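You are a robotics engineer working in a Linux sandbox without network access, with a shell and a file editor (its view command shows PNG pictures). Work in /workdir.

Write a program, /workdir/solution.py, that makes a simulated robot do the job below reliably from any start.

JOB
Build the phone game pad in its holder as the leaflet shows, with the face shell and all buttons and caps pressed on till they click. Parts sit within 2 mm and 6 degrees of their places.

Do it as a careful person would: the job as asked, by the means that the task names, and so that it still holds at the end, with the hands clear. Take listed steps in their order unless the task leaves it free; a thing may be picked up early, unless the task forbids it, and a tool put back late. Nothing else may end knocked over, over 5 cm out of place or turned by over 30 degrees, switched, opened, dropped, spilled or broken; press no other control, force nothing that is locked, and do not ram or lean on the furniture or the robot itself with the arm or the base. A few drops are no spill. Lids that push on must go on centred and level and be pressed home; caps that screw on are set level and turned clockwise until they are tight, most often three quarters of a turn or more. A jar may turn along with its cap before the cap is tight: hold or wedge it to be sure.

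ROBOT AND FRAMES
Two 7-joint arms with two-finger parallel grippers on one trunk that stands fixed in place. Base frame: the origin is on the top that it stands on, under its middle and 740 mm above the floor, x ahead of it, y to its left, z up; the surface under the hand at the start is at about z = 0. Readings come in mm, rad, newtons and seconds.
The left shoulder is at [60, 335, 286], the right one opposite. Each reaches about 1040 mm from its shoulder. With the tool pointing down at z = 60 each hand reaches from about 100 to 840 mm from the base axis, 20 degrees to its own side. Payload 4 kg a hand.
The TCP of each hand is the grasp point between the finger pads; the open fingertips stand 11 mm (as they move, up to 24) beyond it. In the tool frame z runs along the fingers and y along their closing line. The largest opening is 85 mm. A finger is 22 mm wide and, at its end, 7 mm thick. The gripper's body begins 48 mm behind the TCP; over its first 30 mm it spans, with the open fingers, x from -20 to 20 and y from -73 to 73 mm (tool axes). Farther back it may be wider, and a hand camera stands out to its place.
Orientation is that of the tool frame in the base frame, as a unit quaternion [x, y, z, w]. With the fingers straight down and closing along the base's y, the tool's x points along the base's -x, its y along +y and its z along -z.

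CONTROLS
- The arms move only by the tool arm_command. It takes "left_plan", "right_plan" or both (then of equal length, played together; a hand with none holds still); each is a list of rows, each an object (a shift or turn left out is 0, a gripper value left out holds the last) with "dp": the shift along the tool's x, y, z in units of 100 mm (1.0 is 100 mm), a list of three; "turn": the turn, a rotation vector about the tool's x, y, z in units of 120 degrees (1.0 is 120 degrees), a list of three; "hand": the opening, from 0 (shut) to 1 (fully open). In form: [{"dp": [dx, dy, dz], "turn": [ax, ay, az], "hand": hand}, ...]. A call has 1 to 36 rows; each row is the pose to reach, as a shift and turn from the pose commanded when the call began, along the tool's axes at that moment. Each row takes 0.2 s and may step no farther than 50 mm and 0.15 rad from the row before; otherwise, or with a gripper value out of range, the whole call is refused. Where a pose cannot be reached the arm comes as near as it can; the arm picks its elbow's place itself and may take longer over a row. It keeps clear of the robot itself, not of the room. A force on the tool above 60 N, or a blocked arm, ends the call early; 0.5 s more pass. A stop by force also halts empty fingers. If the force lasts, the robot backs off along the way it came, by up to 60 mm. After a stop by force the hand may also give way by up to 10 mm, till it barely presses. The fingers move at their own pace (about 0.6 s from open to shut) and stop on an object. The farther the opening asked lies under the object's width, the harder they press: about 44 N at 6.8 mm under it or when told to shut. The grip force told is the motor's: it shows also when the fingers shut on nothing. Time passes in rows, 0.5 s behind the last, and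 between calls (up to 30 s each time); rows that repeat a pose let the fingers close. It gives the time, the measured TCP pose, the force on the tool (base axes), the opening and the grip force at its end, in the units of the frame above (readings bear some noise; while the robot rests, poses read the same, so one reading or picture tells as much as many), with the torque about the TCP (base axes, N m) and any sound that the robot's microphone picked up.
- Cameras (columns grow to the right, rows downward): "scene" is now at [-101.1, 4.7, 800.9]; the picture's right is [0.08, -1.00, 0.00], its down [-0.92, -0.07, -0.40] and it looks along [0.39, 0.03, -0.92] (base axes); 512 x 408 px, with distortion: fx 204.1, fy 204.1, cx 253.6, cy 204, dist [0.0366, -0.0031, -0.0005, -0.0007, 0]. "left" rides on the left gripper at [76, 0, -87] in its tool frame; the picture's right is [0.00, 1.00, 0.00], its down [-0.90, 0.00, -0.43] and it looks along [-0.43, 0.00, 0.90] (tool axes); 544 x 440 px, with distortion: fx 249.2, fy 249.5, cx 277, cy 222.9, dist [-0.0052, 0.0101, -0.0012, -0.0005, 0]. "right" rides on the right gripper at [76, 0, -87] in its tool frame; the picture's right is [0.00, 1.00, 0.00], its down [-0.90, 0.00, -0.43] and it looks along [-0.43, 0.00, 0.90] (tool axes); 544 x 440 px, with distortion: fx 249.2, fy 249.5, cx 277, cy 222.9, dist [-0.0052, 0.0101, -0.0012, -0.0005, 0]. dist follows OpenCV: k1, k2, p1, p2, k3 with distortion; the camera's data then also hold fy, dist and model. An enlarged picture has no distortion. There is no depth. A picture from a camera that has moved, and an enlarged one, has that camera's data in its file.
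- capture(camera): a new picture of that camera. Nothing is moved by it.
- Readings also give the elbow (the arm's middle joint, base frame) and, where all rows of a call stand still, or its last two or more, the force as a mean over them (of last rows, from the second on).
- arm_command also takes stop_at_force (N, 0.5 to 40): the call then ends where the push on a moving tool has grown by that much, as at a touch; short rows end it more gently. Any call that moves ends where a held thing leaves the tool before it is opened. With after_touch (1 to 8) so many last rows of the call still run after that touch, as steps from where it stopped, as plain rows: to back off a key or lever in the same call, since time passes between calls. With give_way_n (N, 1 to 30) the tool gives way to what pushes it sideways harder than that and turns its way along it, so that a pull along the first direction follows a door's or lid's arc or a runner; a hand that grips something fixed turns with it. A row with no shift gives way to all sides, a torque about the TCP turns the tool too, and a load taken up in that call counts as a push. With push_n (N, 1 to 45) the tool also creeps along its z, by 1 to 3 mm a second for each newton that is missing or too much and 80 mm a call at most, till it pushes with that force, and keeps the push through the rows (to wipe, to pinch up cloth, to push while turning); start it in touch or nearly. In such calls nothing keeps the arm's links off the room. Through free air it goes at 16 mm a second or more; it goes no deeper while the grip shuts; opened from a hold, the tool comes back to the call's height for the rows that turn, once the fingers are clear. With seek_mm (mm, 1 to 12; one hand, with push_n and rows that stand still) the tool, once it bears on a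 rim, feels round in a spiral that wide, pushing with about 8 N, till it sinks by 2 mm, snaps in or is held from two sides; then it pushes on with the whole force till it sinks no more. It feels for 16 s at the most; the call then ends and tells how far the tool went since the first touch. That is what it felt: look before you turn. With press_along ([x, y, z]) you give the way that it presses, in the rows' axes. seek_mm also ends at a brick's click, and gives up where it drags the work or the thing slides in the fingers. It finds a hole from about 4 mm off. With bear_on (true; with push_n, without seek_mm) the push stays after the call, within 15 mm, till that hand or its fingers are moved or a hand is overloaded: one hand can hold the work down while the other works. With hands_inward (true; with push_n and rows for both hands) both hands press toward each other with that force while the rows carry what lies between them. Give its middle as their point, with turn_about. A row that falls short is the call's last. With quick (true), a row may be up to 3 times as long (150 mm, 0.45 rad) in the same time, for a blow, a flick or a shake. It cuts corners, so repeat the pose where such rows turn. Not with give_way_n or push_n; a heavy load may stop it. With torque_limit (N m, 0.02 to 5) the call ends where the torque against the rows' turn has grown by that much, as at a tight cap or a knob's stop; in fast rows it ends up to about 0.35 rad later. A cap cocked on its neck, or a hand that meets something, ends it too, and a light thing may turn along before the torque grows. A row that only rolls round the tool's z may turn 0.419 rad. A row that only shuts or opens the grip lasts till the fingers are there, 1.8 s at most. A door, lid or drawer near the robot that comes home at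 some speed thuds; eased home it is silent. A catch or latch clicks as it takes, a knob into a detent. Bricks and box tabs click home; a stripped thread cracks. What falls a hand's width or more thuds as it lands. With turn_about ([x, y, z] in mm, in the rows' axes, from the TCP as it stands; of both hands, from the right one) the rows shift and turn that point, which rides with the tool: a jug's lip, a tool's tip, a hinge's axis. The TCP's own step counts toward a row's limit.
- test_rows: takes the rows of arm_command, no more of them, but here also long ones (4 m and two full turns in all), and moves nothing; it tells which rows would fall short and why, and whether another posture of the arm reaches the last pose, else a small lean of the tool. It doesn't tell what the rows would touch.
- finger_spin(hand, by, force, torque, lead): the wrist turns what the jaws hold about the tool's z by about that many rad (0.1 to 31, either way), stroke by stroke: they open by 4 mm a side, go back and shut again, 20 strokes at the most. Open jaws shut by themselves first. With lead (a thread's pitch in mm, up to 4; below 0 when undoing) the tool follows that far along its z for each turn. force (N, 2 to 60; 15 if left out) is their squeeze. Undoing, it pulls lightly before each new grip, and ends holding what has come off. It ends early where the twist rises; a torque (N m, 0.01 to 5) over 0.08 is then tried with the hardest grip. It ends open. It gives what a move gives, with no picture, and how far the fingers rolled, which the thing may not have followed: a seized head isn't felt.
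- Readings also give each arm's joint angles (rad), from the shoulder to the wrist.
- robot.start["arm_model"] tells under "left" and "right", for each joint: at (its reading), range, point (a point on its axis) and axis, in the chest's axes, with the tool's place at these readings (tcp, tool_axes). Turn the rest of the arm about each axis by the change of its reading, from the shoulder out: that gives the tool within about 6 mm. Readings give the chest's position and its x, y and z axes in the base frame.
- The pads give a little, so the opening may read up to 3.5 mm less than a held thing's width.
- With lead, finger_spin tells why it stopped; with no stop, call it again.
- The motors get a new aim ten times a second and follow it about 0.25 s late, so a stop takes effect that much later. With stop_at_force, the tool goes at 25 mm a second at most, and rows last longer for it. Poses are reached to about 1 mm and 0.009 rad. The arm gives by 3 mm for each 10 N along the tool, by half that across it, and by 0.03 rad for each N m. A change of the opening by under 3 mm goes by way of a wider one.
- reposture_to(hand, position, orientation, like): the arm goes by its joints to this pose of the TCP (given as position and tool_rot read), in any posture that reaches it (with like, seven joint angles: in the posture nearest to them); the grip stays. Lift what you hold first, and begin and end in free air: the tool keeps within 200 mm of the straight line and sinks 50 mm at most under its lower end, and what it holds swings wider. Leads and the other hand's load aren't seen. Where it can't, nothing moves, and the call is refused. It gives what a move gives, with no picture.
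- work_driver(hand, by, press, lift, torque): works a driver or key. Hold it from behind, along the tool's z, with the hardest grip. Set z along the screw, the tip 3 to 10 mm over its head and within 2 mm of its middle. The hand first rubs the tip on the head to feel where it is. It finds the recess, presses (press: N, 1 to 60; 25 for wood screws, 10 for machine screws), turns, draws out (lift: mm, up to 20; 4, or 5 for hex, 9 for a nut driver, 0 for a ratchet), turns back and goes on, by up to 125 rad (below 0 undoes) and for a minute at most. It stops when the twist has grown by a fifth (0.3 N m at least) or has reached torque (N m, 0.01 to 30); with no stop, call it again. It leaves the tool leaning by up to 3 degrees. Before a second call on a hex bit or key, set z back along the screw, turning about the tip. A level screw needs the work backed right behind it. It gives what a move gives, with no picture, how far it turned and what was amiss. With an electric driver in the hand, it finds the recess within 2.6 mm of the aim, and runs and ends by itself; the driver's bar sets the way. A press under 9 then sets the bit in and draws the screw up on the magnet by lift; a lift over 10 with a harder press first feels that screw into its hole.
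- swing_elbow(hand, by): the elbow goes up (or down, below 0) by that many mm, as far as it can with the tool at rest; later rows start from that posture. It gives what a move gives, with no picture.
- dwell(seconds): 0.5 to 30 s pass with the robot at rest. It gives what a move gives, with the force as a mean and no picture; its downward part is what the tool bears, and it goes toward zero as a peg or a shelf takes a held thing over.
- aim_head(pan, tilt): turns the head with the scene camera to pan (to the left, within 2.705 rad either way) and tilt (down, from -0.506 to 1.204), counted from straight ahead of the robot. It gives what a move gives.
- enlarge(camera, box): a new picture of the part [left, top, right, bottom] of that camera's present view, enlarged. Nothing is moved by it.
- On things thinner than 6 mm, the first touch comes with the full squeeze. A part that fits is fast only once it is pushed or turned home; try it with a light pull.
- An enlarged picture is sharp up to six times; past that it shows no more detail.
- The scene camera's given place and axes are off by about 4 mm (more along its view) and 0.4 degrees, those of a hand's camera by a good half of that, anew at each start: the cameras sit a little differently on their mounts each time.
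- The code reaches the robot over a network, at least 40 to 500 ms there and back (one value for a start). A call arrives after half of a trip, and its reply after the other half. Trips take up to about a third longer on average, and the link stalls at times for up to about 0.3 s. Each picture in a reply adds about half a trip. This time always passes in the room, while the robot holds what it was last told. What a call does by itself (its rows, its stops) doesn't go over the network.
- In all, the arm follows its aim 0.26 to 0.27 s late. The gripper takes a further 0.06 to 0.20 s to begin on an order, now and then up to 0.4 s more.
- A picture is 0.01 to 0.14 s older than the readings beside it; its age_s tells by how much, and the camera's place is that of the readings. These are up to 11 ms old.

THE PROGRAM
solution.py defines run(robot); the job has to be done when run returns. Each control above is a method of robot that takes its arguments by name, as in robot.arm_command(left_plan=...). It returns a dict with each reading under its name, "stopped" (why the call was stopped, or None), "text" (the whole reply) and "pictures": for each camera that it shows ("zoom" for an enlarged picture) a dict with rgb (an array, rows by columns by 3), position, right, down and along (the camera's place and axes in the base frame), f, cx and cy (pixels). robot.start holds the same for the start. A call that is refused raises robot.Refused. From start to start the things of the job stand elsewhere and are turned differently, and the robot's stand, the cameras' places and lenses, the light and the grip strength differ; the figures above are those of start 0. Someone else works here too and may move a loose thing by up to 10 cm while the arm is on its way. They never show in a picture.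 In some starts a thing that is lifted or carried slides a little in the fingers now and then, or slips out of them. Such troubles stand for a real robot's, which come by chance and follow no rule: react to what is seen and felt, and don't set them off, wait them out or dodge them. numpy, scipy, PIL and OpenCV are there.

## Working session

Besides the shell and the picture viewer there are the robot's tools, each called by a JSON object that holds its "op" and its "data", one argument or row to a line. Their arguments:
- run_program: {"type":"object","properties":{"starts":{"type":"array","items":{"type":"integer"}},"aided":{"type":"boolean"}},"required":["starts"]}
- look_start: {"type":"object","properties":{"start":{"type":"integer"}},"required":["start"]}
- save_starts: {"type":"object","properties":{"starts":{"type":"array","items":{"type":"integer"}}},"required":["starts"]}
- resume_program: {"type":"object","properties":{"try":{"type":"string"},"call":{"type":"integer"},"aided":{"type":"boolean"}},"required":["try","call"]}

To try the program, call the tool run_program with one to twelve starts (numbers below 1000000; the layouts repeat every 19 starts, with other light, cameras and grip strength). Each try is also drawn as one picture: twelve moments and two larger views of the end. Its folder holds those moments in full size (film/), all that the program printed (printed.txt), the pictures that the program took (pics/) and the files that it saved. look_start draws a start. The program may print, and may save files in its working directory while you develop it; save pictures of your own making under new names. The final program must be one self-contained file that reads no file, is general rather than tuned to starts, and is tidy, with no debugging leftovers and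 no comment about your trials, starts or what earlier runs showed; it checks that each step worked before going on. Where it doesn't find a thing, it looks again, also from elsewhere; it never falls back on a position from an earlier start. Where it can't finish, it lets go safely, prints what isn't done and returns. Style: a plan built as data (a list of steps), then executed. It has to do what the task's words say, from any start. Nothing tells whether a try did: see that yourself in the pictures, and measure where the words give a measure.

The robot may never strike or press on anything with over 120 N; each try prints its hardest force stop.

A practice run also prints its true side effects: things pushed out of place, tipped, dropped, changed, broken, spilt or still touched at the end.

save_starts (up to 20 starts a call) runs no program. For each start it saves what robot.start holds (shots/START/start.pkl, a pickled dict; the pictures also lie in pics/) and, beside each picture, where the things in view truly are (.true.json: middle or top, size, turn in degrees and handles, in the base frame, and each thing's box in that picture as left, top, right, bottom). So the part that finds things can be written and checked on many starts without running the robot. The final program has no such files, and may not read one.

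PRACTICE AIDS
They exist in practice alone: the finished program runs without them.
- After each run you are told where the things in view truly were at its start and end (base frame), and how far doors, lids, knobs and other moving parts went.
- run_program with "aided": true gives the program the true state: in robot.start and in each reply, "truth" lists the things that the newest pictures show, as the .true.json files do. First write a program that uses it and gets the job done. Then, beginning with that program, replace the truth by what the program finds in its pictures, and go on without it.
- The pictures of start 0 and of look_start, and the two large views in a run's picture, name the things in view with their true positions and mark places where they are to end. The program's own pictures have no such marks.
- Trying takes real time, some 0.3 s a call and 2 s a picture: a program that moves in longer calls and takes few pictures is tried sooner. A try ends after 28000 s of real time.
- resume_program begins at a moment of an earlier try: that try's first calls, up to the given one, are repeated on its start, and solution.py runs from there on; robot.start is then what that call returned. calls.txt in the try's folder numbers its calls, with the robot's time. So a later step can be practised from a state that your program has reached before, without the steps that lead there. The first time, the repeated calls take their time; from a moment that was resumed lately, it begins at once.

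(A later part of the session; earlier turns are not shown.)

```bash
cd /workdir; cat src/a_head.py src/b_parts.py
```

```text
"""Builds the phone game pad in its holder, step by step as the leaflet shows.

Lengths are in mm and angles in rad; poses are 4 x 4 matrices in the base frame.
A part's frame has its origin in the middle of its underside. In the built pad, x runs
toward the play buttons and y away from the thumb sticks.
"""
import re
from collections import Counter, namedtuple
from copy import copy
from dataclasses import dataclass, field
from functools import lru_cache
from itertools import product

import cv2
import numpy as np
from numpy.lib.stride_tricks import sliding_window_view
from scipy import ndimage
from scipy.spatial import ConvexHull
from scipy.spatial.transform import Rotation

PI = np.pi
DOWN = np.diag([1.0, -1.0, -1.0, 1.0])
np.set_printoptions(suppress=True, precision=2, linewidth=160)  #D
RECORD = []  #D


def log(*words):  #D
    print(' ', *[('%.2f' % w) if isinstance(w, (float, np.floating)) else w for w in words], flush=True)  #D


class Trouble(Exception):
    """Something did not go as it should."""


class Refusal(Trouble):
    """A move or call is not possible; nothing has moved."""


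class Slip(Trouble):
    """The held thing has left the fingers."""


class Overdue(Exception):
    """The time allowed for the job has run out."""


# ---------------------------------------------------------------- geometry

def pose(x=0.0, y=0.0, z=0.0, yaw=0.0):
    c, s = np.cos(yaw), np.sin(yaw)
    return np.array([[c, -s, 0, x], [s, c, 0, y], [0, 0, 1, z], [0, 0, 0, 1.0]])


def twist(v):
    """The pose made of the shift v[:3] and the rotation vector v[3:]."""
    m = np.eye(4)
    m[:3, 3] = v[:3]
    m[:3, :3] = cv2.Rodrigues(np.array(v[3:6], float))[0]
    return m


def lean(angle):
    """The turn about y that tips z toward x."""
    return twist([0, 0, 0, 0, angle, 0])


def untwist(m):
    return np.r_[m[:3, 3], Rotation.from_matrix(m[:3, :3]).as_rotvec()]


def inv(m):
    return np.linalg.inv(m)


def between(a, b, share):
    return a @ twist(share * untwist(inv(a) @ b))


def carry(m, points):
    return np.asarray(points, float) @ m[:3, :3].T + m[:3, 3]


def yaw_of(m):
    return np.arctan2(m[1, 0], m[0, 0])


def tilt_of(m):
    return np.arccos(np.clip(m[2, 2], -1, 1))


def wrap(angle, period=2 * PI):
    return (angle + period / 2) % period - period / 2


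def norm(v):
    return np.linalg.norm(v, axis=-1)


def apart(a, b):
    """The level distance of two poses."""
    return norm(a[:2, 3] - b[:2, 3])


def rounded(length, width, radius=0.0, x=0.0, y=0.0):
    """The outline of a rectangle with round corners, anticlockwise."""
    points = []
    for k, (sx, sy) in enumerate(((1, 1), (-1, 1), (-1, -1), (1, -1))):
        for a in np.linspace(0, PI / 2, 7 if radius > 1.5 else 2) + k * PI / 2:
            points.append((x + sx * (length / 2 - radius) + radius * np.cos(a),
                           y + sy * (width / 2 - radius) + radius * np.sin(a)))
    points = np.array(points)
    return points[norm(points - np.roll(points, 1, 0)) > 1e-6]


def circle(radius, x=0.0, y=0.0, corners=24):
    a = np.arange(corners) * 2 * PI / corners
    return np.c_[x + radius * np.cos(a), y + radius * np.sin(a)]


class Prism:
    """A solid over a convex outline, from one height to another."""

    def __init__(self, outline, low, high):
        self.outline, self.low, self.high = outline, low, high
        side = np.roll(outline, -1, 0) - outline
        out = np.c_[side[:, 1], -side[:, 0], np.zeros(len(side))] / norm(side)[:, None]
        self.normals = np.r_[out, [[0, 0, 1], [0, 0, -1]]]
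        self.offsets = np.r_[(out[:, :2] * outline).sum(1), high, -low]
        self.corners = np.array([(*p, z) for z in (low, high) for p in outline])
        self.bounds = self.corners.min(0), self.corners.max(0)

    def at(self, place):
        """The same solid, moved to a pose."""
        moved = copy(self)
        moved.normals = self.normals @ place[:3, :3].T
        moved.offsets = self.offsets + moved.normals @ place[:3, 3]
        moved.corners = carry(place, self.corners)
        moved.bounds = moved.corners.min(0), moved.corners.max(0)
        return moved

    def distance(self, points):
        """About how far the points lie outside."""
        d = points @ self.normals.T - self.offsets
        side, end = d[..., :-2].max(-1), d[..., -2:].max(-1)
        return np.where((side > 0) & (end > 0), np.hypot(side, end), np.maximum(side, end))

    def hides(self, points, eye, margin=-0.3):
        """Whether the solid, grown by the margin, stands between the points and the eye."""
        depth = self.offsets + margin - points @ self.normals.T
        rate = (eye - points) @ self.normals.T
        t = depth / np.where(np.abs(rate) < 1e-9, 1e-9, rate)
        enter = np.where(rate < -1e-9, t, 0).max(-1)
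        leave = np.where(rate >= -1e-9, t, 1).min(-1)
        return enter < leave


def box(x0, x1, y0, y1, z0, z1):
    return Prism(np.array([(x0, y0), (x1, y0), (x1, y1), (x0, y1)], float), z0, z1)


def rod(a, b, radius, beyond=0.0):
    """A round bar from a to b that reaches a little beyond both."""
    a, b = np.array(a, float), np.array(b, float)
    along = (b - a) / norm(b - a)
    side = np.cross(along, np.eye(3)[np.abs(along).argmin()])
    side /= norm(side)
    place = np.eye(4)
    place[:3] = np.c_[side, np.cross(along, side), along, a]
    return Prism(circle(radius * 1.02, corners=12), -beyond, norm(b - a) + beyond).at(place)


def clearance(points, solids, enough):
    """The least distance of the points from the solids, up to as much as is enough."""
    low, high = points.min(0) - enough, points.max(0) + enough
    near = [s for s in solids if (s.bounds[0] < high).all() and (s.bounds[1] > low).all()]
    return min([enough] + [s.distance(points).min() for s in near])


def grid(*axes):
    return np.stack(np.meshgrid(*axes, indexing='ij'), -1)


def rim(outline, z, facing=0, closed=True, gap=1.5):
    """Sample points along a level edge, as rows of place, direction and two sides from which it is seen.

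    Facing 1 marks an edge that is seen only from outside the outline, -1 only from inside.
    """
    ends = np.r_[outline, outline[:1]] if closed else np.asarray(outline, float)
    way = np.r_[0, np.cumsum(norm(np.diff(ends, axis=0)))]
    count = max(int(way[-1] / gap), 2)
    s = (np.arange(count) + 0.5) * way[-1] / count
    k = np.searchsorted(way, s) - 1
    along = np.c_[(ends[k + 1] - ends[k]) / (way[k + 1] - way[k])[:, None], np.zeros(count)]
    place = np.c_[ends[k], np.full(count, z)] + along * (s - way[k])[:, None]
    side = facing * np.cross(along, [0, 0, 1]) + [0, 0, facing == 0]
    return np.c_[place, along, side, side]


def line(x0, y0, x1, y1, z, facing=0, gap=1.5):
    return rim([(x0, y0), (x1, y1)], z, facing, False, gap)


def mirrored(edge):
    """The edge with its three mirror images about the x and y axes."""
    return np.vstack([edge * np.tile([sx, sy, 1], 4) for sx in (1, -1) for sy in (1, -1)])


class Piece(Prism):
    """A convex piece of a thing in one tint, with sample points on its edges and its faces."""

    def __init__(self, corners, tint, gap):
        hull = ConvexHull(corners)
        planes = hull.equations[np.unique(hull.equations.round(4) + 0, axis=0, return_index=True)[1]]
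        self.corners, self.tint, self.normals, self.offsets = corners, tint, planes[:, :3], -planes[:, 3]
        edges = []
        for (face, k), other in np.ndenumerate(hull.neighbors):
            sides, (a, b) = hull.equations[[face, other], :3], corners[np.delete(hull.simplices[face], k)]
            if other > face and sides[0] @ sides[1] < 0.9999:
                count = round(norm(b - a) / gap)
                edges += [np.r_[a + (b - a) * (n + 0.5) / count, (b - a) / norm(b - a), sides.ravel()] for n in range(count)]
        self.edges = np.reshape(edges, (-1, 12))
        step = 1.5 * gap
        points = grid(*[np.arange(low - 0.37 * step, high + step, step) for low, high in zip(corners.min(0), corners.max(0))])
        points = points.reshape(-1, 3)
        heights = points @ self.normals.T - self.offsets
        near, face = np.nonzero(np.abs(heights) < step / 2)
        points = points[near] - heights[near, face, None] * self.normals[face]
        on_face = (points @ self.normals.T - self.offsets).max(1) < 1e-3
        self.faces = np.c_[points, step ** 2 * self.normals[face]][on_face]


# ---------------------------------------------------------------- the parts

# A tint is a colour against the mat's, in logarithms: brightness, then red and blue less green.
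WHITE, SILVER, GREY = (0.48, 0.10, 0.05), (0.31, 0.09, 0.07), (-0.07, 0.09, 0.11)
SLATE, BLACK, GREEN = (-0.40, 0.10, 0.11), (-0.68, 0.11, 0.08), (-0.27, -0.50, -0.27)
ORANGE, BRASS, RED = (-0.05, 0.63, -0.65), (-0.15, 0.32, -0.75), (-0.65, 1.10, 0.0)
BLUE, GOLD = (0.40, -0.15, 0.15), (0.30, 0.28, -1.25)
NEUTRAL = np.float32([0.10, 0.07])


@dataclass(eq=False)
class Shape:
    """A kind of thing: what it looks like and how the fingers can take it."""
    name: str
    body: Prism                   # a solid that encloses it
    solids: list                  # what stands up from it, hiding edges or barring fingers
    edges: list                   # those that show well when it stands upright
    patches: list                 # tints, each with points that have it; the main one first
    period: float = 2 * PI        # the turn that maps it on itself; 0 if it is round
    spans: tuple = ()             # turns of the hand with the width between the fingers; the best first
    tip: float = 0.0              # the height of the fingertips over its underside in a grip
    rest: float = 0.0             # the height of the stand that it comes on
    even: tuple = ()              # sets of points that look even only if it lies the right way round
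    pieces: list = None           # its convex pieces, each as corners and tint
    floor: list = None            # the solids from which the others stand up
    plain: bool = False           # whether only a bevel tells its underside from its top

    def __post_init__(self):
        self.edges = np.vstack(self.edges)
        self.height, self.radius = self.body.high, norm(self.body.outline).max()
        self.large = bool(self.radius > 50)
        self.pieces = [Piece(corners, tint, max(0.7, self.radius / 20))
                       for corners, tint in self.pieces or [(self.body.corners, self.patches[0][0])]]
        self.floor = [self.body] if self.floor is None else self.floor
        self.points = np.vstack([piece.corners for piece in self.pieces])
        self.middle = (self.points.min(0) + self.points.max(0)) / 2
        self.size, self.area = norm(self.points - self.middle).max(), ConvexHull(self.points).area / 4
        self.overturn = pose(*self.middle) @ DOWN @ pose(*-self.middle)
        self.tumbled = copy(self)     # as it shows from any side
        if not self.large:
            self.tumbled.solids, self.tumbled.edges = self.pieces, np.vstack([piece.edges for piece in self.pieces])


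def spots(outline, z):
    return np.c_[outline, np.full(len(outline), z)]


def bevelled(length, width, radius, low, high, bevel):
    """The corners of a rounded block with a bevel round its underside."""
    return np.vstack([spots(rounded(length - 2 * inset, width - 2 * inset, max(radius - inset, 0)), z)
                      for inset, z in ((bevel, low), (0, low + bevel), (0, high))])


def block(name, length, width, radius, height, bevel, tint, tip, marks=()):
    """A plain part with a bevel round its underside, and maybe coloured marks on its top."""
    body = Prism(rounded(length, width, radius), 0, height)
    gap = np.clip(length / 25, 0.5, 1)
    edges = [rim(body.outline, height, 0, gap=gap), rim(body.outline, bevel, 1, gap=gap)]
    patches = [(tint, spots(body.outline[::2] * 0.5, height))]
    patches += [(mark, spots((outline + (outline.min(0) + outline.max(0)) / 2) / 2, height)) for outline, mark in marks]
    pieces = [(bevelled(length, width, radius, 0, height, bevel), tint)]
    pieces += [(np.r_[spots(outline, height - 0.1), spots(outline, height + 0.05)], mark) for outline, mark in marks]
    return Shape(name, body, [body], edges, patches, 2 * PI if marks else PI * (length > width),
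                 ((0, width), (PI / 2, length)), tip, pieces=pieces, plain=not marks)


def holder_shape():
    plate = rounded(200, 110, 7)
    walls = [Prism(rounded(45, 4.7, 0, x, y), 12, 17.6) for x in (-52.7, 52.7) for y in (-32.9, 32.9)]
    walls += [Prism(rounded(4.7, 61, 0, x, 0), 12, 17.6) for x in (-72.9, 72.9)]
    edges = [rim(plate, 12, -1, gap=4),
             *[mirrored(line(74, 35.3, 31, 35.3, z, facing)) for z, facing in ((17.6, -1), (12, 1))],
             *[mirrored(line(75.25, 0, 75.25, 34, z, facing)) for z, facing in ((17.6, -1), (12, 1))]]
    patches = [(SLATE, spots(rounded(176, 88, 9), 12)), (ORANGE, mirrored(line(35, 33, 70, 33, 17, gap=8))[:, :3])]
    return Shape('holder', Prism(plate, 0, 12), walls, edges, patches, PI)


def lower_shape():
    outline = rounded(139.6, 59.6, 19.8)
    posts = [Prism(circle(3, x, y), 2, 12) for x in (-29, 29) for y in (-22, 22)]
    pins = [Prism(circle(2.1, x, -22), 12, 17.5) for x in (-29, 29)]
    edges = [rim(outline, 10.4, -1, gap=2.5), rim(rounded(140, 60, 20), 0.3, 1, gap=2.5),
             rim(rounded(136, 56, 18), 2, -1, gap=2.5),
             mirrored(line(21.4, 0, 21.4, 14, 2, -1)), mirrored(line(22.9, 0, 22.9, 15, 4.4, -1)),
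             mirrored(line(21, 14.4, 12, 14.4, 2, -1)), mirrored(line(22, 15.9, 12, 15.9, 4.4, -1)),
             mirrored(line(50, 12.4, 39, 12.4, 2, -1)), mirrored(line(52, 13.9, 37, 13.9, 4.4, -1)),
             np.vstack([rim(p.outline, 12, 0, gap=1) for p in posts])]
    tops = [spots(np.r_[circle(1, x, 22), circle(2, x, 22)], 12) for x in (-29, 29)]
    wall = spots(rounded(138, 58, 19), 8.4)
    floor = [Prism(outline, 0, 2.5)] + [rod(a, b, 2) for a, b in zip(wall, np.roll(wall, 1, 0))]
    return Shape('lower shell', Prism(outline, 0, 12), posts + pins, edges, [(GREY, spots(rounded(116, 16, 8), 2))],
                 spans=((0, 60),), tip=2.5, even=tops, pieces=[(Prism(outline, 0, 10.4).corners, GREY)], floor=floor)


def board_shape():
    outline = rounded(135, 55, 18)
    switches = [Prism(rounded(13.5, 5.5, 0, x, y), 1.6, 6.6) for x, y in ((-34, 22.5), (0, 14), (34, 22.5))]
    brackets = [Prism(rounded(19.8, 19.8, 0, x, -12), 1.6, 4.2) for x in (-16.3, 16.3)]
    edges = [rim(outline, 1.5, -1, gap=2.5), rim(outline, 0, 1, gap=2.5),
             *[rim(s.outline, 6.6, 0, gap=1) for s in switches],
             *[rim(circle(2.6, x, -22), 1.6, 0, gap=1) for x in (-29, 29)],
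             *[rim(circle(2.4, x, -2), 4, 0, gap=1) for x in (-46, 46)]]
    slab = Prism(outline, 0, 1.6)
    return Shape('circuit board', Prism(outline, 0, 6.6), switches + brackets, edges,
                 [(GREEN, spots(rounded(126, 44, 16), 1.6))], spans=((0, 55),), tip=-1.0, rest=11,
                 pieces=[(slab.corners, GREEN)], floor=[slab])


def face_shape():
    holes = [rounded(23.2, 7.2, 2.5, -34, 22.4), rounded(23.2, 7.2, 2.5, 34, 22.4), rounded(14.8, 8.8, 4.3, 0, 13.9),
             circle(6, -16.4, -12), circle(6, 16.4, -12), circle(6.4, -45.8, -2)]
    buttons = [(34.4, -2), (46, 9.6), (57.6, -2), (46, -13.6)]
    outline = rounded(140, 60, 20)
    edges = [rim(outline, 16, 0, gap=2.5), *[rim(h, 15.8, 1) for h in holes], *[rim(h, 13.4, -1) for h in holes],
             *[rim(circle(7.1, *b), 16.4) for b in buttons]]
    patches = [(WHITE, spots([(x, 4) for x in range(-30, 21, 5)] + [(x, -25) for x in range(-45, 46, 15)], 16))]
    return Shape('face shell', Prism(outline, 0, 16.4), [], edges, patches, spans=((0, 60),), tip=5.0)


def motor_shape():
    base, clamp = Prism(rounded(12, 24, 0.8), 0, 2.5), Prism(rounded(12, 8, 0.8, 0, -4), 0, 9.7)
    edges = [rim(base.outline, 0.4, 1, gap=0.7), rim(base.outline, 2.2, -1, gap=0.7), rim(clamp.outline, 9.4, gap=0.7)]
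    patches = [(BLACK, spots(rounded(7, 4, 1, 0, -4), 9.7)), (BRASS, spots(rounded(4, 2, 0.5, 0, 8), 8))]
    solids = [base, clamp, rod((0, -11, 5.3), (0, 11.3, 5.3), 4.1)]
    pieces = [(base.corners, BLACK), (clamp.corners, BLACK), (rod((0, -11, 5.3), (0, 4, 5.3), 4.1).corners, SILVER),
              (rod((0, 6, 5.3), (0, 11, 5.3), 4.1).corners, BRASS)]
    return Shape('rumble motor', Prism(base.outline, 0, 9.7), solids, edges, patches,
                 spans=((PI / 2, 12), (0, 24)), tip=4.5, pieces=pieces, floor=[])


def stick_shape():
    cube = Prism(rounded(15.7, 15.7, 0.6), 0, 8)
    edges = [rim(cube.outline, 7.8, gap=0.7), rim(cube.outline, 0.4, 1, gap=0.7), rim(circle(5.5), 8, gap=0.7)]
    patches = [(SILVER, spots(rounded(12.5, 12.5, 0.8), 8)), (ORANGE, spots(circle(3.8, corners=8), 8))]
    solids = [cube, Prism(circle(2), 8, 16)]
    pieces = [(cube.corners, SILVER), (solids[1].corners, WHITE), (Prism(circle(5.5), 7.2, 8.05).corners, ORANGE)]
    return Shape('stick module', Prism(cube.outline, 0, 16), solids, edges, patches, PI / 2, ((0, 16),), 4.0,
                 pieces=pieces, floor=[])


def rubber_shape():
    body = Prism(circle(16.5, corners=48), 0, 5)
    edges = [rim(body.outline, 5, gap=1), rim(body.outline, 0, 1, gap=1), rim(circle(2.7), 5, gap=0.7)]
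    return Shape('contact rubber', body, [body], edges, [(BLUE, spots(circle(10, corners=8), 5))],
                 0, ((0, 33),), 1.3, rest=11)


def cap_shape():
    disc = Prism(circle(9, corners=48), 7, 14.6)
    edges = [rim(disc.outline, 14.2, -1, gap=0.7), rim(disc.outline, 7, 1, gap=0.7)]
    return Shape('thumb cap', Prism(circle(9), 0, 14.6), [disc], edges, [(BLACK, spots(circle(6, corners=8), 14.6))],
                 0, ((0, 18),), 8.5, pieces=[(bevelled(17.9, 17.9, 8.95, 7.5, 14.6, 0.7), BLACK), (Prism(circle(4.5), 0, 8.5).corners, BLACK)])


def cross_shape():
    arms = [Prism(rounded(24.6, 8.1, 1), 9.2, 14.6), Prism(rounded(8.1, 24.6, 1), 9.2, 14.6)]
    edges = np.vstack([rim(arm.outline, z, facing, gap=0.7) for arm in arms for z, facing in ((14.45, -1), (9.2, 1))])
    return Shape('direction cross', Prism(circle(13), 0, 14.6), arms, [edges[np.abs(edges[:, :2]).max(1) > 4.5]],
                 [(BLACK, spots(circle(9, corners=4), 14.6))], PI / 2, ((0, 25), (PI / 4, 22.5)), 9.8,
                 pieces=[(s.corners, BLACK) for s in arms + [Prism(circle(5.6), 0, 9.7)]], floor=[])


HOLDER, LOWER, BOARD, FACE = holder_shape(), lower_shape(), board_shape(), face_shape()
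BATTERY = block('battery', 41.7, 27.7, 2, 7.6, 0.5, WHITE, 2.8, [(np.minimum(rounded(41.7, 27.7, 2), (-16.3, 14)), GOLD)])
MOTOR, STICK, RUBBER, CAP, CROSS = motor_shape(), stick_shape(), rubber_shape(), cap_shape(), cross_shape()
BAR = block('shoulder bar', 22, 6.2, 2.2, 11.6, 0.75, ORANGE, 7.0)
HOME = block('home button', 13.8, 7.8, 3.7, 10.8, 0.85, RED, 6.0)
TEAL = block('teal button', 10, 10, 5, 11.6, 0.9, (0.13, -0.85, 0.03), 7.0)
PURPLE = block('purple button', 10, 10, 5, 11.6, 0.9, (-0.48, 0.54, 0.80), 7.0)
YELLOW = block('yellow button', 10, 10, 5, 11.6, 0.9, GOLD, 7.0)
PINK = block('pink button', 10, 10, 5, 11.6, 0.9, (0.0, 0.52, 0.27), 7.0)


# ---------------------------------------------------------------- the plan

@dataclass(eq=False)
class Step:
    shape: Shape
    onto: Shape
    seat: np.ndarray              # in the frame of the part that it goes onto
    depth: float                  # the height over the seat at which it starts to fit in
    let_go: float = 0.0           # the height over the seat at which the fingers let go of it
    press: float = 0.0            # the force that presses it on, if it has to click


PLAN = [
    Step(LOWER, HOLDER, pose(0, 0, 12), 6),
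    Step(BATTERY, LOWER, pose(0, 0, 2), 3),
    Step(MOTOR, LOWER, pose(-44.5, 0, 2.2), 3),
    Step(MOTOR, LOWER, pose(44.5, 0, 2.2), 3),
    Step(BOARD, LOWER, pose(0, 0, 12.5), 6),
    Step(RUBBER, BOARD, pose(-46, -2, 1.6), 3),
    Step(RUBBER, BOARD, pose(46, -2, 1.6), 3),
    Step(STICK, BOARD, pose(-16.3, -12, 1.9), 3),
    Step(STICK, BOARD, pose(16.3, -12, 1.9), 3),
    Step(FACE, LOWER, pose(0, 0, 10.8), 11, 0.0, 15),
    Step(HOME, FACE, pose(0, 13.9, 9.4), 7, 3.0, 8),
    Step(BAR, FACE, pose(-34, 22.4, 8.8), 7.5, 2.8, 8),
    Step(BAR, FACE, pose(34, 22.4, 8.8), 7.5, 2.8, 8),
    Step(PURPLE, FACE, pose(46, 9.6, 9.3), 7, 2.3, 8),
    Step(TEAL, FACE, pose(34.4, -2, 9.3), 7, 2.3, 8),
    Step(PINK, FACE, pose(46, -13.6, 9.3), 7, 2.3, 8),
    Step(YELLOW, FACE, pose(57.6, -2, 9.3), 7, 2.3, 8),
    Step(CROSS, FACE, pose(-45.8, -2, 9.3), 7, 0.0, 8),
    Step(CAP, FACE, pose(-16.35, -12, 13.0), 7, 0.0, 8),
    Step(CAP, FACE, pose(16.35, -12, 13.0), 7, 0.0, 8),
]
```

```bash
cd /workdir; cat src/c_vision.py
```

```text
# ---------------------------------------------------------------- seeing

class View:
    """An undistorted picture with its camera's pose."""

    def __init__(self, picture, correction=np.eye(4)):
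        self.rgb = picture['rgb']
        self.told = np.eye(4)
        self.told[:3] = np.array([picture[k] for k in ('right', 'down', 'along', 'position')]).T
        self.camera = self.told @ correction
        self.f, self.centre = picture['f'], np.array([picture['cx'], picture['cy']])
        self.size = np.array(self.rgb.shape[1::-1])
        self.blockers = []

    @property
    def eye(self):
        return self.camera[:3, 3]

    def project(self, points):
        v = (points - self.eye) @ self.camera[:3, :3]
        return self.f * v[..., :2] / np.maximum(v[..., 2:], 1.0) + self.centre

    def shows(self, points, border=3):
        uv = self.project(points)
        seen = ((uv > border) & (uv < self.size - 1 - border)).all(-1)
        for solid in self.blockers:
            seen &= ~solid.hides(points, self.eye, 0.7)
        return seen

    def sample(self, uv, image):
        uv = uv.astype(np.float32)
        return cv2.remap(image, uv[..., 0], uv[..., 1], cv2.INTER_LINEAR, borderMode=cv2.BORDER_REPLICATE)

    def smoothed(self, sigma):
        return cv2.GaussianBlur(self.rgb.astype(np.float32), (0, 0), sigma)

    def scale(self, point):
        """Pixels for each mm at this point."""
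        return self.f / ((point - self.eye) @ self.camera[:3, 2])


def tints_of(rgb):
    log = np.log(np.float32(rgb) + 10)
    return np.stack([log[..., 1], log[..., 0] - log[..., 1], log[..., 2] - log[..., 1]], -1)


def likeness(tints, tint):
    """From 0 to 1: how well the tints match one, which glare may have made paler and brighter."""
    hue, seen = np.float32(tint[1:]) - NEUTRAL, tints[..., 1:] - NEUTRAL
    full = np.clip(seen @ hue / (hue @ hue + 1e-6), 0.45 if norm(hue) > 0.1 else 1.0, 1.3)
    off = norm(seen - full[..., None] * hue) / (0.045 + 0.12 * norm(hue))
    light = (tints[..., 0] - tint[0] - 0.5 * norm(hue) * np.maximum(1 - full, 0)) / (0.24 + 0.1 * norm(hue))
    return np.exp(-0.5 * (off ** 2 + light ** 2))


def visible_edges(view, shape, place):
    """The points and directions, in the shape's frame, of those edges that the view shows."""
    edges = shape.edges
    eye = carry(inv(place), view.eye)
    ray = eye - edges[:, :3]
    first, second = ((side * ray).sum(1) > 0.06 * norm(ray) for side in (edges[:, 6:9], edges[:, 9:]))
    bend = (edges[:, 6:9] * edges[:, 9:]).sum(1)
    edges = edges[(first != second) | first & ((bend < 0.8) | (bend > 0.9999))]
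    for solid in shape.solids:
        edges = edges[~solid.hides(edges[:, :3], eye)]
    edges = edges[view.shows(carry(place, edges[:, :3]))]
    return edges[:, :3], edges[:, 3:6]


def edge_maps(image):
    """For each of 16 directions a map, from 0 to 1, of the edges across it."""
    gx, gy = np.gradient(np.log(image + 15), axis=(0, 1))
    slopes = np.array([norm(gx * np.cos(a) + gy * np.sin(a)) for a in np.arange(16) * PI / 16])
    slopes = np.maximum(slopes - np.roll(slopes, 8, 0), 0)
    return [cv2.GaussianBlur((s / (s + 0.03)).astype(np.float32), (0, 0), 0.9) for s in slopes]


def map_for(along):
    """Which of the edge maps show edges that run in these directions."""
    return np.round((np.arctan2(along[:, 1], along[:, 0]) + PI / 2) * 16 / PI).astype(int) % 16


def search(view, shape, guess, reach, turn):
    """The upright pose, within this reach and turn of the guess, at which the edges match best."""
    scale = view.scale(guess[:3, 3])
    grain = max(reach / 22, 0.3, 0.8 / scale)
    steps = int(reach / grain)
    half = int((shape.radius + 1.2 * shape.height) / grain) + steps + 4
    level = guess[2, 3] + shape.height
    axis = np.arange(-half, half + 1) * grain
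    xs, ys = np.meshgrid(guess[0, 3] + axis, guess[1, 3] + axis, indexing='ij')
    uv = view.project(np.dstack([xs, ys, np.full_like(xs, level)]))
    maps = edge_maps(view.sample(uv, view.smoothed(max(0.6, 0.6 * grain * scale))))
    turn = min(turn, shape.period / 2)
    best = (guess, 0.0)
    for yaw in np.linspace(-turn, turn, 2 * int(np.ceil(turn * shape.radius / grain / 2)) + 1):
        place = guess @ pose(yaw=yaw)
        points, along = visible_edges(view, shape, place)
        if len(points) < len(shape.edges) / 8:
            continue
        ray, along = carry(place, points) - view.eye, along @ place[:3, :3].T
        flat = view.eye + ray * (level - view.eye[2]) / ray[:, 2:]
        cells = np.round((flat[:, :2] - guess[:2, 3]) / grain).astype(int) + half - steps
        cells = np.clip(cells, 0, 2 * (half - steps))
        total = sum(maps[b][i:i + 2 * steps + 1, j:j + 2 * steps + 1] for b, (i, j) in zip(map_for(along), cells))
        i, j = np.unravel_index(total.argmax(), total.shape)
        if total[i, j] / len(points) > best[1]:
            best = (pose((i - steps) * grain, (j - steps) * grain) @ place, total[i, j] / len(points))
    return best


def edge_offsets(view, shape, place, reach):
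    """Looks for the shape's edges in the picture, up to reach to either side of each.

    Gives the edges' points, their normals in the picture, the pixels found and a weight for each.
    """
    points, along = visible_edges(view, shape, place)
    if len(points) < 8:
        raise Trouble('the %s is out of view' % shape.name)
    uv = view.project(carry(place, points))
    tangent = view.project(carry(place, points + 0.3 * along)) - uv
    normal = tangent[:, ::-1] * [1, -1] / norm(tangent)[:, None]
    span = max(reach * view.scale(place[:3, 3]), 1.5)
    s = np.arange(-np.ceil(span) - 2, np.ceil(span) + 2.1, 0.5)
    image = view.smoothed(max(0.8, span / 7))
    across = uv[:, None] + s[:, None] * normal[:, None]
    profile = np.mean([view.sample(across + k * tangent[:, None], image) for k in (-1, 0, 1)], 0)
    slope = norm(profile[:, 2:] - profile[:, :-2])
    slope /= norm(profile.mean(1))[:, None] + 20
    s = s[1:-1]
    peak = (slope[:, 1:-1] >= slope[:, :-2]) & (slope[:, 1:-1] > slope[:, 2:])
    k = (peak * slope[:, 1:-1] * np.exp(-(s[1:-1] / span) ** 2)).argmax(1) + 1
    before, top, after = (slope[np.arange(len(k)), k + d] for d in (-1, 0, 1))
    offset = s[k] + np.clip(0.25 * (before - after) / (before - 2 * top + after - 1e-9), -0.5, 0.5)
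    weight = top ** 2 / (top ** 2 + 0.012 ** 2) * peak.any(1)
    return points, normal, uv + offset[:, None] * normal, weight


def solve(misfit, weight, spread, tolerance):
    """Robust least squares for small changes; spread is how large each change may be expected."""
    x = np.zeros(len(spread))
    now = misfit(x)
    slope = np.array([(misfit(d * 1e-3) - now) * 1e3 for d in np.diag(spread)]).T
    for _ in range(6):
        w = weight / (1 + ((now + slope @ x) / tolerance) ** 2) / tolerance ** 2
        x = -np.linalg.solve(slope.T @ (slope * w[:, None]) + np.eye(len(x)), slope.T @ (w * now))
    return x * spread


UPRIGHT = (3, 3, 0, 0, 0, 0.1)
FREE = (3, 3, 3, 0.1, 0.1, 0.1)


def fit(views, shape, place, spread=UPRIGHT, reaches=(1.2, 0.8, 0.5, 0.4), tolerance=0.35):
    """Fits the shape's pose to pictures; also gives the share of its edges found within the tolerance."""
    def misfit(x):
        return np.concatenate([((view.project(carry(place @ twist(x), points)) - found) * normal).sum(1) / scale
                               for view, scale, (points, normal, found, _) in zip(views, scales, edges)])

    spread = np.array(spread) * [1, 1, 1, 1, 1, shape.period > 0]
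    scales = [view.scale(place[:3, 3]) for view in views]
    for reach in reaches:
        edges = [edge_offsets(view, shape, place, reach) for view in views]
        weight = np.concatenate([e[3] for e in edges])
        change = solve(misfit, weight, spread, reach / 2)
        share = np.mean(weight * (np.abs(misfit(change)) < max(tolerance, 1.0 / min(scales))))
        place = place @ twist(change)
    return place, share


def recognise(view, shape, guess, reach, turn):
    """The pose of a shape that lies near the guess, or turned by half, and the share of its edges found."""
    found = []
    for half in (0, PI) if shape.period > PI else (0,):
        place, share = fit([view], shape, search(view, shape, guess @ pose(yaw=half), reach, turn)[0])
        greys = [view.sample(view.project(carry(place, points))[None], view.smoothed(1)).sum(-1) for points in shape.even]
        doubt = 0.03 * half / PI + 3 * sum(grey.std() / grey.mean() for grey in greys)
        found.append((share - doubt, place, share))
    log('recognise', shape.name, [round(f[0], 2) for f in found])  #D
    return max(found, key=lambda f: f[0])[1:]


def calibrate(views, shape, place, freedom, doubt=0.1):
    """The correction of a camera's mount and the shape's pose, from views of a fixed thing.

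    Also gives, for each view, the share of the edges that then lie where they should.
    """
    def best_fit(view):
        guesses = (search(view, shape, place @ pose(z=z), 25, 0.06)[0] for z in range(-12, 13, 3))
        return max((fit([view], shape, guess, FREE, (2, 2, 1.2, 0.8, 0.5)) for guess in guesses), key=lambda f: f[1])[0]

    def misfits(x):
        for view, (points, normal, found, _) in zip(views, edges):
            view.camera = view.told @ correction @ twist(x[:6])
            seen = view.project(carry(place @ twist(x[6:]), points))
            yield ((seen - found) * normal).sum(1) / view.scale(place[:3, 3])

    correction, spread = np.eye(4), np.r_[4, 4, 6, 0.007, 0.007, 0.007, freedom]
    edges = [edge_offsets(view, shape, best_fit(view), 0.5) for view in views]
    for tolerance, reach in ((5, 0), (1, 0), (0.4, 0), (0.4, 1.2), (0.3, 0.8), (0.2, 0.5)):
        if reach:
            edges = [edge_offsets(view, shape, place, reach) for view in views]
        weights = [e[3] for e in edges]
        trusted = min(1, (tolerance / doubt) ** 2) * np.concatenate(weights)
        change = solve(lambda x: np.concatenate(list(misfits(x))), trusted, spread, tolerance)
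        shares = [np.mean(weight * (np.abs(misfit) < 0.4)) for weight, misfit in zip(weights, misfits(change))]
        correction, place = correction @ twist(change[:6]), place @ twist(change[6:])
    return correction, place, np.array(shares)


def odds_of(view, shape, mat, point):
    """For each tint of the shape, a map of the log odds that a pixel shows it and not the surroundings.

    A colour belongs to the surroundings if the picture has more of it than the shape could account for.
    """
    def cells(tints):
        return tuple(np.clip((tints - [2.3, -2, -2]) / [0.1, 0.025, 0.025], 0, [33, 159, 159]).round().astype(int).T)

    def density(tints, blur):
        counts = np.zeros((34, 160, 160), np.float32)
        np.add.at(counts, cells(tints), 1 / len(tints))
        return ndimage.gaussian_filter(counts, blur)

    def lit(tint):
        shade, full, mirror = grid(np.linspace(-1.1, 0.3, 15), np.linspace(0.35, 1.45, 30), np.linspace(0, 1, 5)).reshape(-1, 3).T
        hue = NEUTRAL + np.outer(full, tint[1:] - NEUTRAL) - np.outer(mirror * (1 if tint is SILVER else -0.5 * np.minimum(shade, 0)), NEUTRAL)
        return density(mat + np.c_[tint[0] + shade, hue], 1.2 + 2 * norm(tint[1:] - NEUTRAL))

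    tints = tints_of(view.smoothed(1)).reshape(-1, 3)
    own = 2 * (shape.size * view.scale(point)) ** 2 / len(tints) / (2 * PI) ** 1.5
    usual = np.maximum(density(tints[::5], 1) - own * (not shape.large), 1e-5)
    if shape.large:
        usual = np.minimum(usual, 1e-4)
    usual += 0.3 * density(mat + np.outer(np.linspace(-1.2, 0.4, 17), [1, 0, 0]), 1)
    seen = cells(tints)
    return {tint: np.clip(np.log(lit(tint)[seen] / usual[seen] + 1e-9), -2, 2).reshape(view.rgb.shape[:2])
            for tint in {piece.tint for piece in shape.pieces}}


def silhouette(view, solids):
    """The pixels that the solids cover."""
    mask = np.zeros(view.rgb.shape[:2], np.uint8)
    for solid in solids:
        cv2.fillConvexPoly(mask, cv2.convexHull(np.int32(view.project(solid.corners).clip(-9999, 9999))), 1)
    return mask


def gather(views, shape, point, reach, solids):
    """The places, within reach of a point and outside the solids, where the views' odds agree best."""
    axis = np.arange(-reach, reach + 1, 2.0)
    cells = grid(point[0] + axis, point[1] + axis, np.arange(1, 56, 2.0))
    flat = cells.reshape(len(axis), -1, 3)
    odds = [np.where(view.shows(flat), view.sample(view.project(flat), np.max(list(view.odds.values()), 0)), 0.5)
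            for view in views]
    odds = np.maximum(np.min(odds, 0), 0).reshape(cells.shape[:3]) * (np.sum(np.array(odds) != 0.5, 0) > 1).reshape(cells.shape[:3])
    for solid in solids:
        near = ((cells > solid.bounds[0] - 1) & (cells < solid.bounds[1] + 1)).all(-1) & (odds > 0)
        odds[near] *= solid.distance(cells[near]) > 1
    odds = ndimage.gaussian_filter(odds, np.array([1, 1, 0]) * shape.radius / 7 + 1)
    peaks = (odds > max(0.1, odds.max() / 3)) & (odds == ndimage.maximum_filter(odds, int(shape.size) + 2))
    log('gather', np.sort(odds[peaks])[::-1][:4], odds.max())  #D
    return cells[peaks][np.argsort(-odds[peaks])[:3]]


class Matcher:
    """Rates poses of a shape round a point by the colours and edges that a view shows there."""

    def __init__(self, view, shape, point, reach):
        self.view, self.shape = view, shape
        grain = max(0.5, shape.size / 25, 1 / view.scale(point))
        self.zoom, self.steps = grain * view.scale(point), int(1.6 * reach / grain)
        self.half, self.middle = int(1.4 * shape.size / grain) + 2, view.project(point)
        axis = np.arange(-self.half - self.steps, self.half + self.steps + 1)
        uv = self.middle + self.zoom * grid(axis, axis)
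        maps = edge_maps(view.sample(uv, view.smoothed(0.5 * self.zoom)))
        maps += [view.sample(uv, cv2.GaussianBlur(view.odds[piece.tint], (0, 0), 0.7 * self.zoom)) for piece in shape.pieces]
        self.windows = sliding_window_view(np.array(maps), [2 * self.steps + 1] * 2, (1, 2))

    def rate(self, place, shifts):
        """The ratings of a pose, moved by each of the shifts."""
        view, shape = self.view, self.shape.tumbled
        points, along = visible_edges(view, shape, place)
        along = view.project(carry(place, points + along)) - view.project(carry(place, points))
        kinds, weights = map_for(along), np.full(len(points), 1 / (len(points) + 10))
        eye = carry(inv(place), view.eye)
        for k, piece in enumerate(shape.pieces):
            area = piece.faces[:, 3:] @ eye / norm(eye)
            seen = area > 0
            for other in shape.pieces:
                if other is not piece:
                    seen[seen] = ~other.hides(piece.faces[seen, :3], eye, 0)
            points, kinds = np.r_[points, piece.faces[seen, :3]], np.r_[kinds, np.full(seen.sum(), 16 + k)]
            weights = np.r_[weights, 0.2 * area[seen] / shape.area]
        cells = np.round((view.project(carry(place, points)) - self.middle) / self.zoom).astype(int) + self.half
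        ratings = np.tensordot(np.float32(weights), self.windows[kinds, *np.clip(cells, 0, 2 * self.half).T], 1)
        middle = carry(place, shape.middle)
        moves = (view.project(middle + shifts) - view.project(middle)) / self.zoom + self.steps
        return view.sample(moves[None, :, ::-1], ratings)[0]


def bevel_shows(views, shape, place):
    """Whether the upper end of a plain part that stands at this pose has a bevel round it."""
    def contrast(view, inset):
        points = edge[:, :3] - inset * edge[:, 6:9]
        uv, ahead = (view.project(carry(place, points + k * edge[:, 3:6])) for k in (0, 0.3))
        normal = (ahead - uv)[:, ::-1] * [1, -1] / norm(ahead - uv)[:, None]
        a, b = view.sample(np.array([uv - 0.6 * normal, uv + 0.6 * normal]), view.smoothed(0.7))
        return np.sqrt(norm(a - b) / (norm(a + b) / 2 + 20)).mean()

    edge = rim(shape.body.outline, shape.height, 1, gap=0.5)
    outer, inner = (max(np.mean([contrast(view, inset) for view in views]) for inset in insets)
                    for insets in ((0, 0.15), (1, 1.25, 1.5, 1.75)))
    log('bevel', (inner / outer) ** 2)  #D
    return inner > 0.62 * outer


def attitude(views, shape, point):
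    """The pose of a shape that lies anyhow near a point, and a rating of how well the views bear it out."""
    def best_shift(place, shifts):
        ratings = np.mean([matcher.rate(place, shifts) for matcher in matchers], 0)
        return ratings.max(), pose(*shifts[ratings.argmax()]) @ place

    def refined(place):
        try:
            place, share = fit(views, shape.tumbled, place, (3, 3, 3, 0.2, 0.2, 0.2), reaches, 0.2)
        except Trouble:
            return -1, place
        return (share + best_shift(place, np.zeros((1, 3)))[0]) / 2, place

    reach = 4 + (0.6 if shape.large else 0.3) * shape.size
    reaches = (5, 4, 3, 2, 2, 1.2, 0.8, 0.5) if shape.large else (2, 1.5, 1, 0.7, 0.5, 0.3)
    matchers = [Matcher(view, shape, point, reach) for view in views]
    axis = np.linspace(-reach, reach, 37 if shape.large else 23)
    shifts = grid(axis, axis, axis[np.abs(axis) < 22]).reshape(-1, 3)
    turns = np.arange(0, (shape.period or 0.1) - 0.01, PI / 4 if shape is CROSS else PI / 2)
    lies = [lean(tilt) @ pose(yaw=turn) for tilt in np.radians([55, 90, 130]) for turn in turns]
    lies = [(lie, yaw) for lie in lies for yaw in np.arange(20) * PI / 10] * (not shape.large)
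    lies += [(lie, yaw) for lie in (np.eye(4), DOWN)[:2 - shape.large] for yaw in np.arange(0, shape.period or 0.1, 3.5 / shape.radius)]
    found = sorted((best_shift(pose(*point, yaw) @ lie @ pose(*-shape.middle), shifts) for lie, yaw in lies), key=lambda f: -f[0])
    rating, place = max((refined(place) for _, place in found[:10]), key=lambda f: f[0])
    flips = [pose(yaw=PI)] if shape.large else [lean(PI), DOWN]
    rivals = [(rating, place)] + [refined(place @ pose(*shape.middle) @ flip @ pose(*-shape.middle)) for flip in flips]
    log('attitude', np.array([found[0][0]] + [r[0] for r in rivals]))  #D
    rating, place = max(rivals, key=lambda f: f[0])
    if shape.plain and abs(place[2, 2]) > 0.94:
        x, y, z = carry(place, shape.middle) - shape.middle
        place = pose(x, y, z * (z > 3), yaw_of(place))
        if bevel_shows(views, shape, place):
            place = place @ shape.overturn
    return place, rating


AHEAD, BEHIND, ASIDE = 800, 60, 900
CELL_X, CELL_Y = np.mgrid[AHEAD:-BEHIND:-2, ASIDE:-ASIDE:-2] - 0.5


class Overhead(View):
    """Pictures taken from one place, joined into a view straight down with a pixel for each mm of table.

    Its maps have a cell for each 2 mm; free marks the cells in which the table is in plain sight.
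    """

    def __init__(self, views, hiding):
        x, y, z = views[0].eye
        rgb = np.zeros((AHEAD + BEHIND, 2 * ASIDE, 3), np.uint8)
        super().__init__({'rgb': rgb, 'right': (0, -1, 0), 'down': (-1, 0, 0), 'along': (0, 0, -1),
                          'position': (x, y, z), 'f': z, 'cx': ASIDE - y, 'cy': AHEAD - x})
        shown = np.zeros(rgb.shape[:2], bool)
        for view in views:
            lens = np.array([[view.f, 0, view.centre[0]], [0, view.f, view.centre[1]], [0, 0, 1]])
            mapping = lens @ view.camera[:3, :3].T @ [[0, -1, AHEAD - x], [-1, 0, ASIDE - y], [0, 0, -z]]
            source = np.dstack([view.rgb, np.pad(np.full(view.size[::-1] - 4, 255, np.uint8), 2)])
            flat = cv2.warpPerspective(source, mapping, rgb.shape[1::-1], flags=cv2.INTER_LINEAR | cv2.WARP_INVERSE_MAP)
            inside = flat[..., 3] == 255
            rgb[inside] = flat[inside, :3]
            shown |= inside
        self.tints = tints_of(cv2.resize(rgb, None, fx=0.5, fy=0.5, interpolation=cv2.INTER_AREA))
        self.free = shown[::2, ::2] & shown[1::2, 1::2]
        self.cover(hiding, 6)
        self.plain = None

    def silhouette(self, solids, margin):
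        mask = np.zeros(self.free.shape, np.uint8)
        for solid in solids:
            if solid.bounds[0][2] < self.eye[2] - 30:
                corners = np.minimum(solid.corners, [np.inf, np.inf, self.eye[2] - 30])
                cv2.fillConvexPoly(mask, cv2.convexHull(np.int32(self.project(corners) / 2)), 1)
        return cv2.dilate(mask, np.ones((margin + 1, margin + 1))) > 0

    def cover(self, solids, margin):
        self.free &= ~self.silhouette(solids, margin)

    def level(self, sure):
        """Takes the mat's colour and shading out of the tints; most of the sure cells show the mat."""
        usual = np.median(self.tints[self.free & sure], 0)
        off = cv2.blur(self.tints, (3, 3)) - usual
        self.plain = self.free & (norm(off[..., 1:]) < 0.055) & (np.abs(off[..., 0]) < 0.7)
        weight = np.float32(ndimage.binary_erosion(self.plain, iterations=2))[..., None]
        total = cv2.GaussianBlur(np.dstack([off * weight, weight]), (0, 0), 14)
        self.tints = self.tints - usual - total[..., :3] / (total[..., 3:] + 1e-3)

    def colour_match(self, shape, place):
        """How well the picture has the shape's colours at this pose."""
        matches = []
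        for tint, points in shape.patches:
            uv = (self.project(carry(place, points))[None] - 0.5) / 2
            matches.append(np.median(likeness(self.sample(uv, self.tints), tint)))
        return np.mean(matches)

    def blobs(self, shape, count):
        """Up to count places on the table at which the picture has the shape's main colour."""
        tint, points = shape.patches[0]
        alike = cv2.GaussianBlur(np.float32(likeness(self.tints, tint) * self.free), (0, 0), shape.radius / 6 + 0.5)
        peaks = np.argwhere((alike > 0.12) & (alike == ndimage.maximum_filter(alike, int(shape.radius) + 2)))
        cells = sorted(map(tuple, peaks), key=lambda c: -alike[c])[:count]
        rays = [np.array([CELL_X[cell], CELL_Y[cell], 0]) - self.eye for cell in cells]
        return [self.eye + ray * (1 - (shape.rest + points[0, 2]) / self.eye[2]) for ray in rays]

    def sightings(self, shape, count):
        """Up to count poses at which the shape may stand, each with a score from 0 to 1."""
        found = []
        for x, y, _ in self.blobs(shape, count):
            place, edges = search(self, shape, pose(x, y, shape.rest), 4 + 0.4 * shape.radius, PI)
            turns = (0, PI) if shape.period > PI and len(shape.patches) > 1 else (0,)
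            colour, turn = max((self.colour_match(shape, place @ pose(yaw=t)), t) for t in turns)
            found.append((edges * np.sqrt(colour), place @ pose(yaw=turn)))
        return found
```

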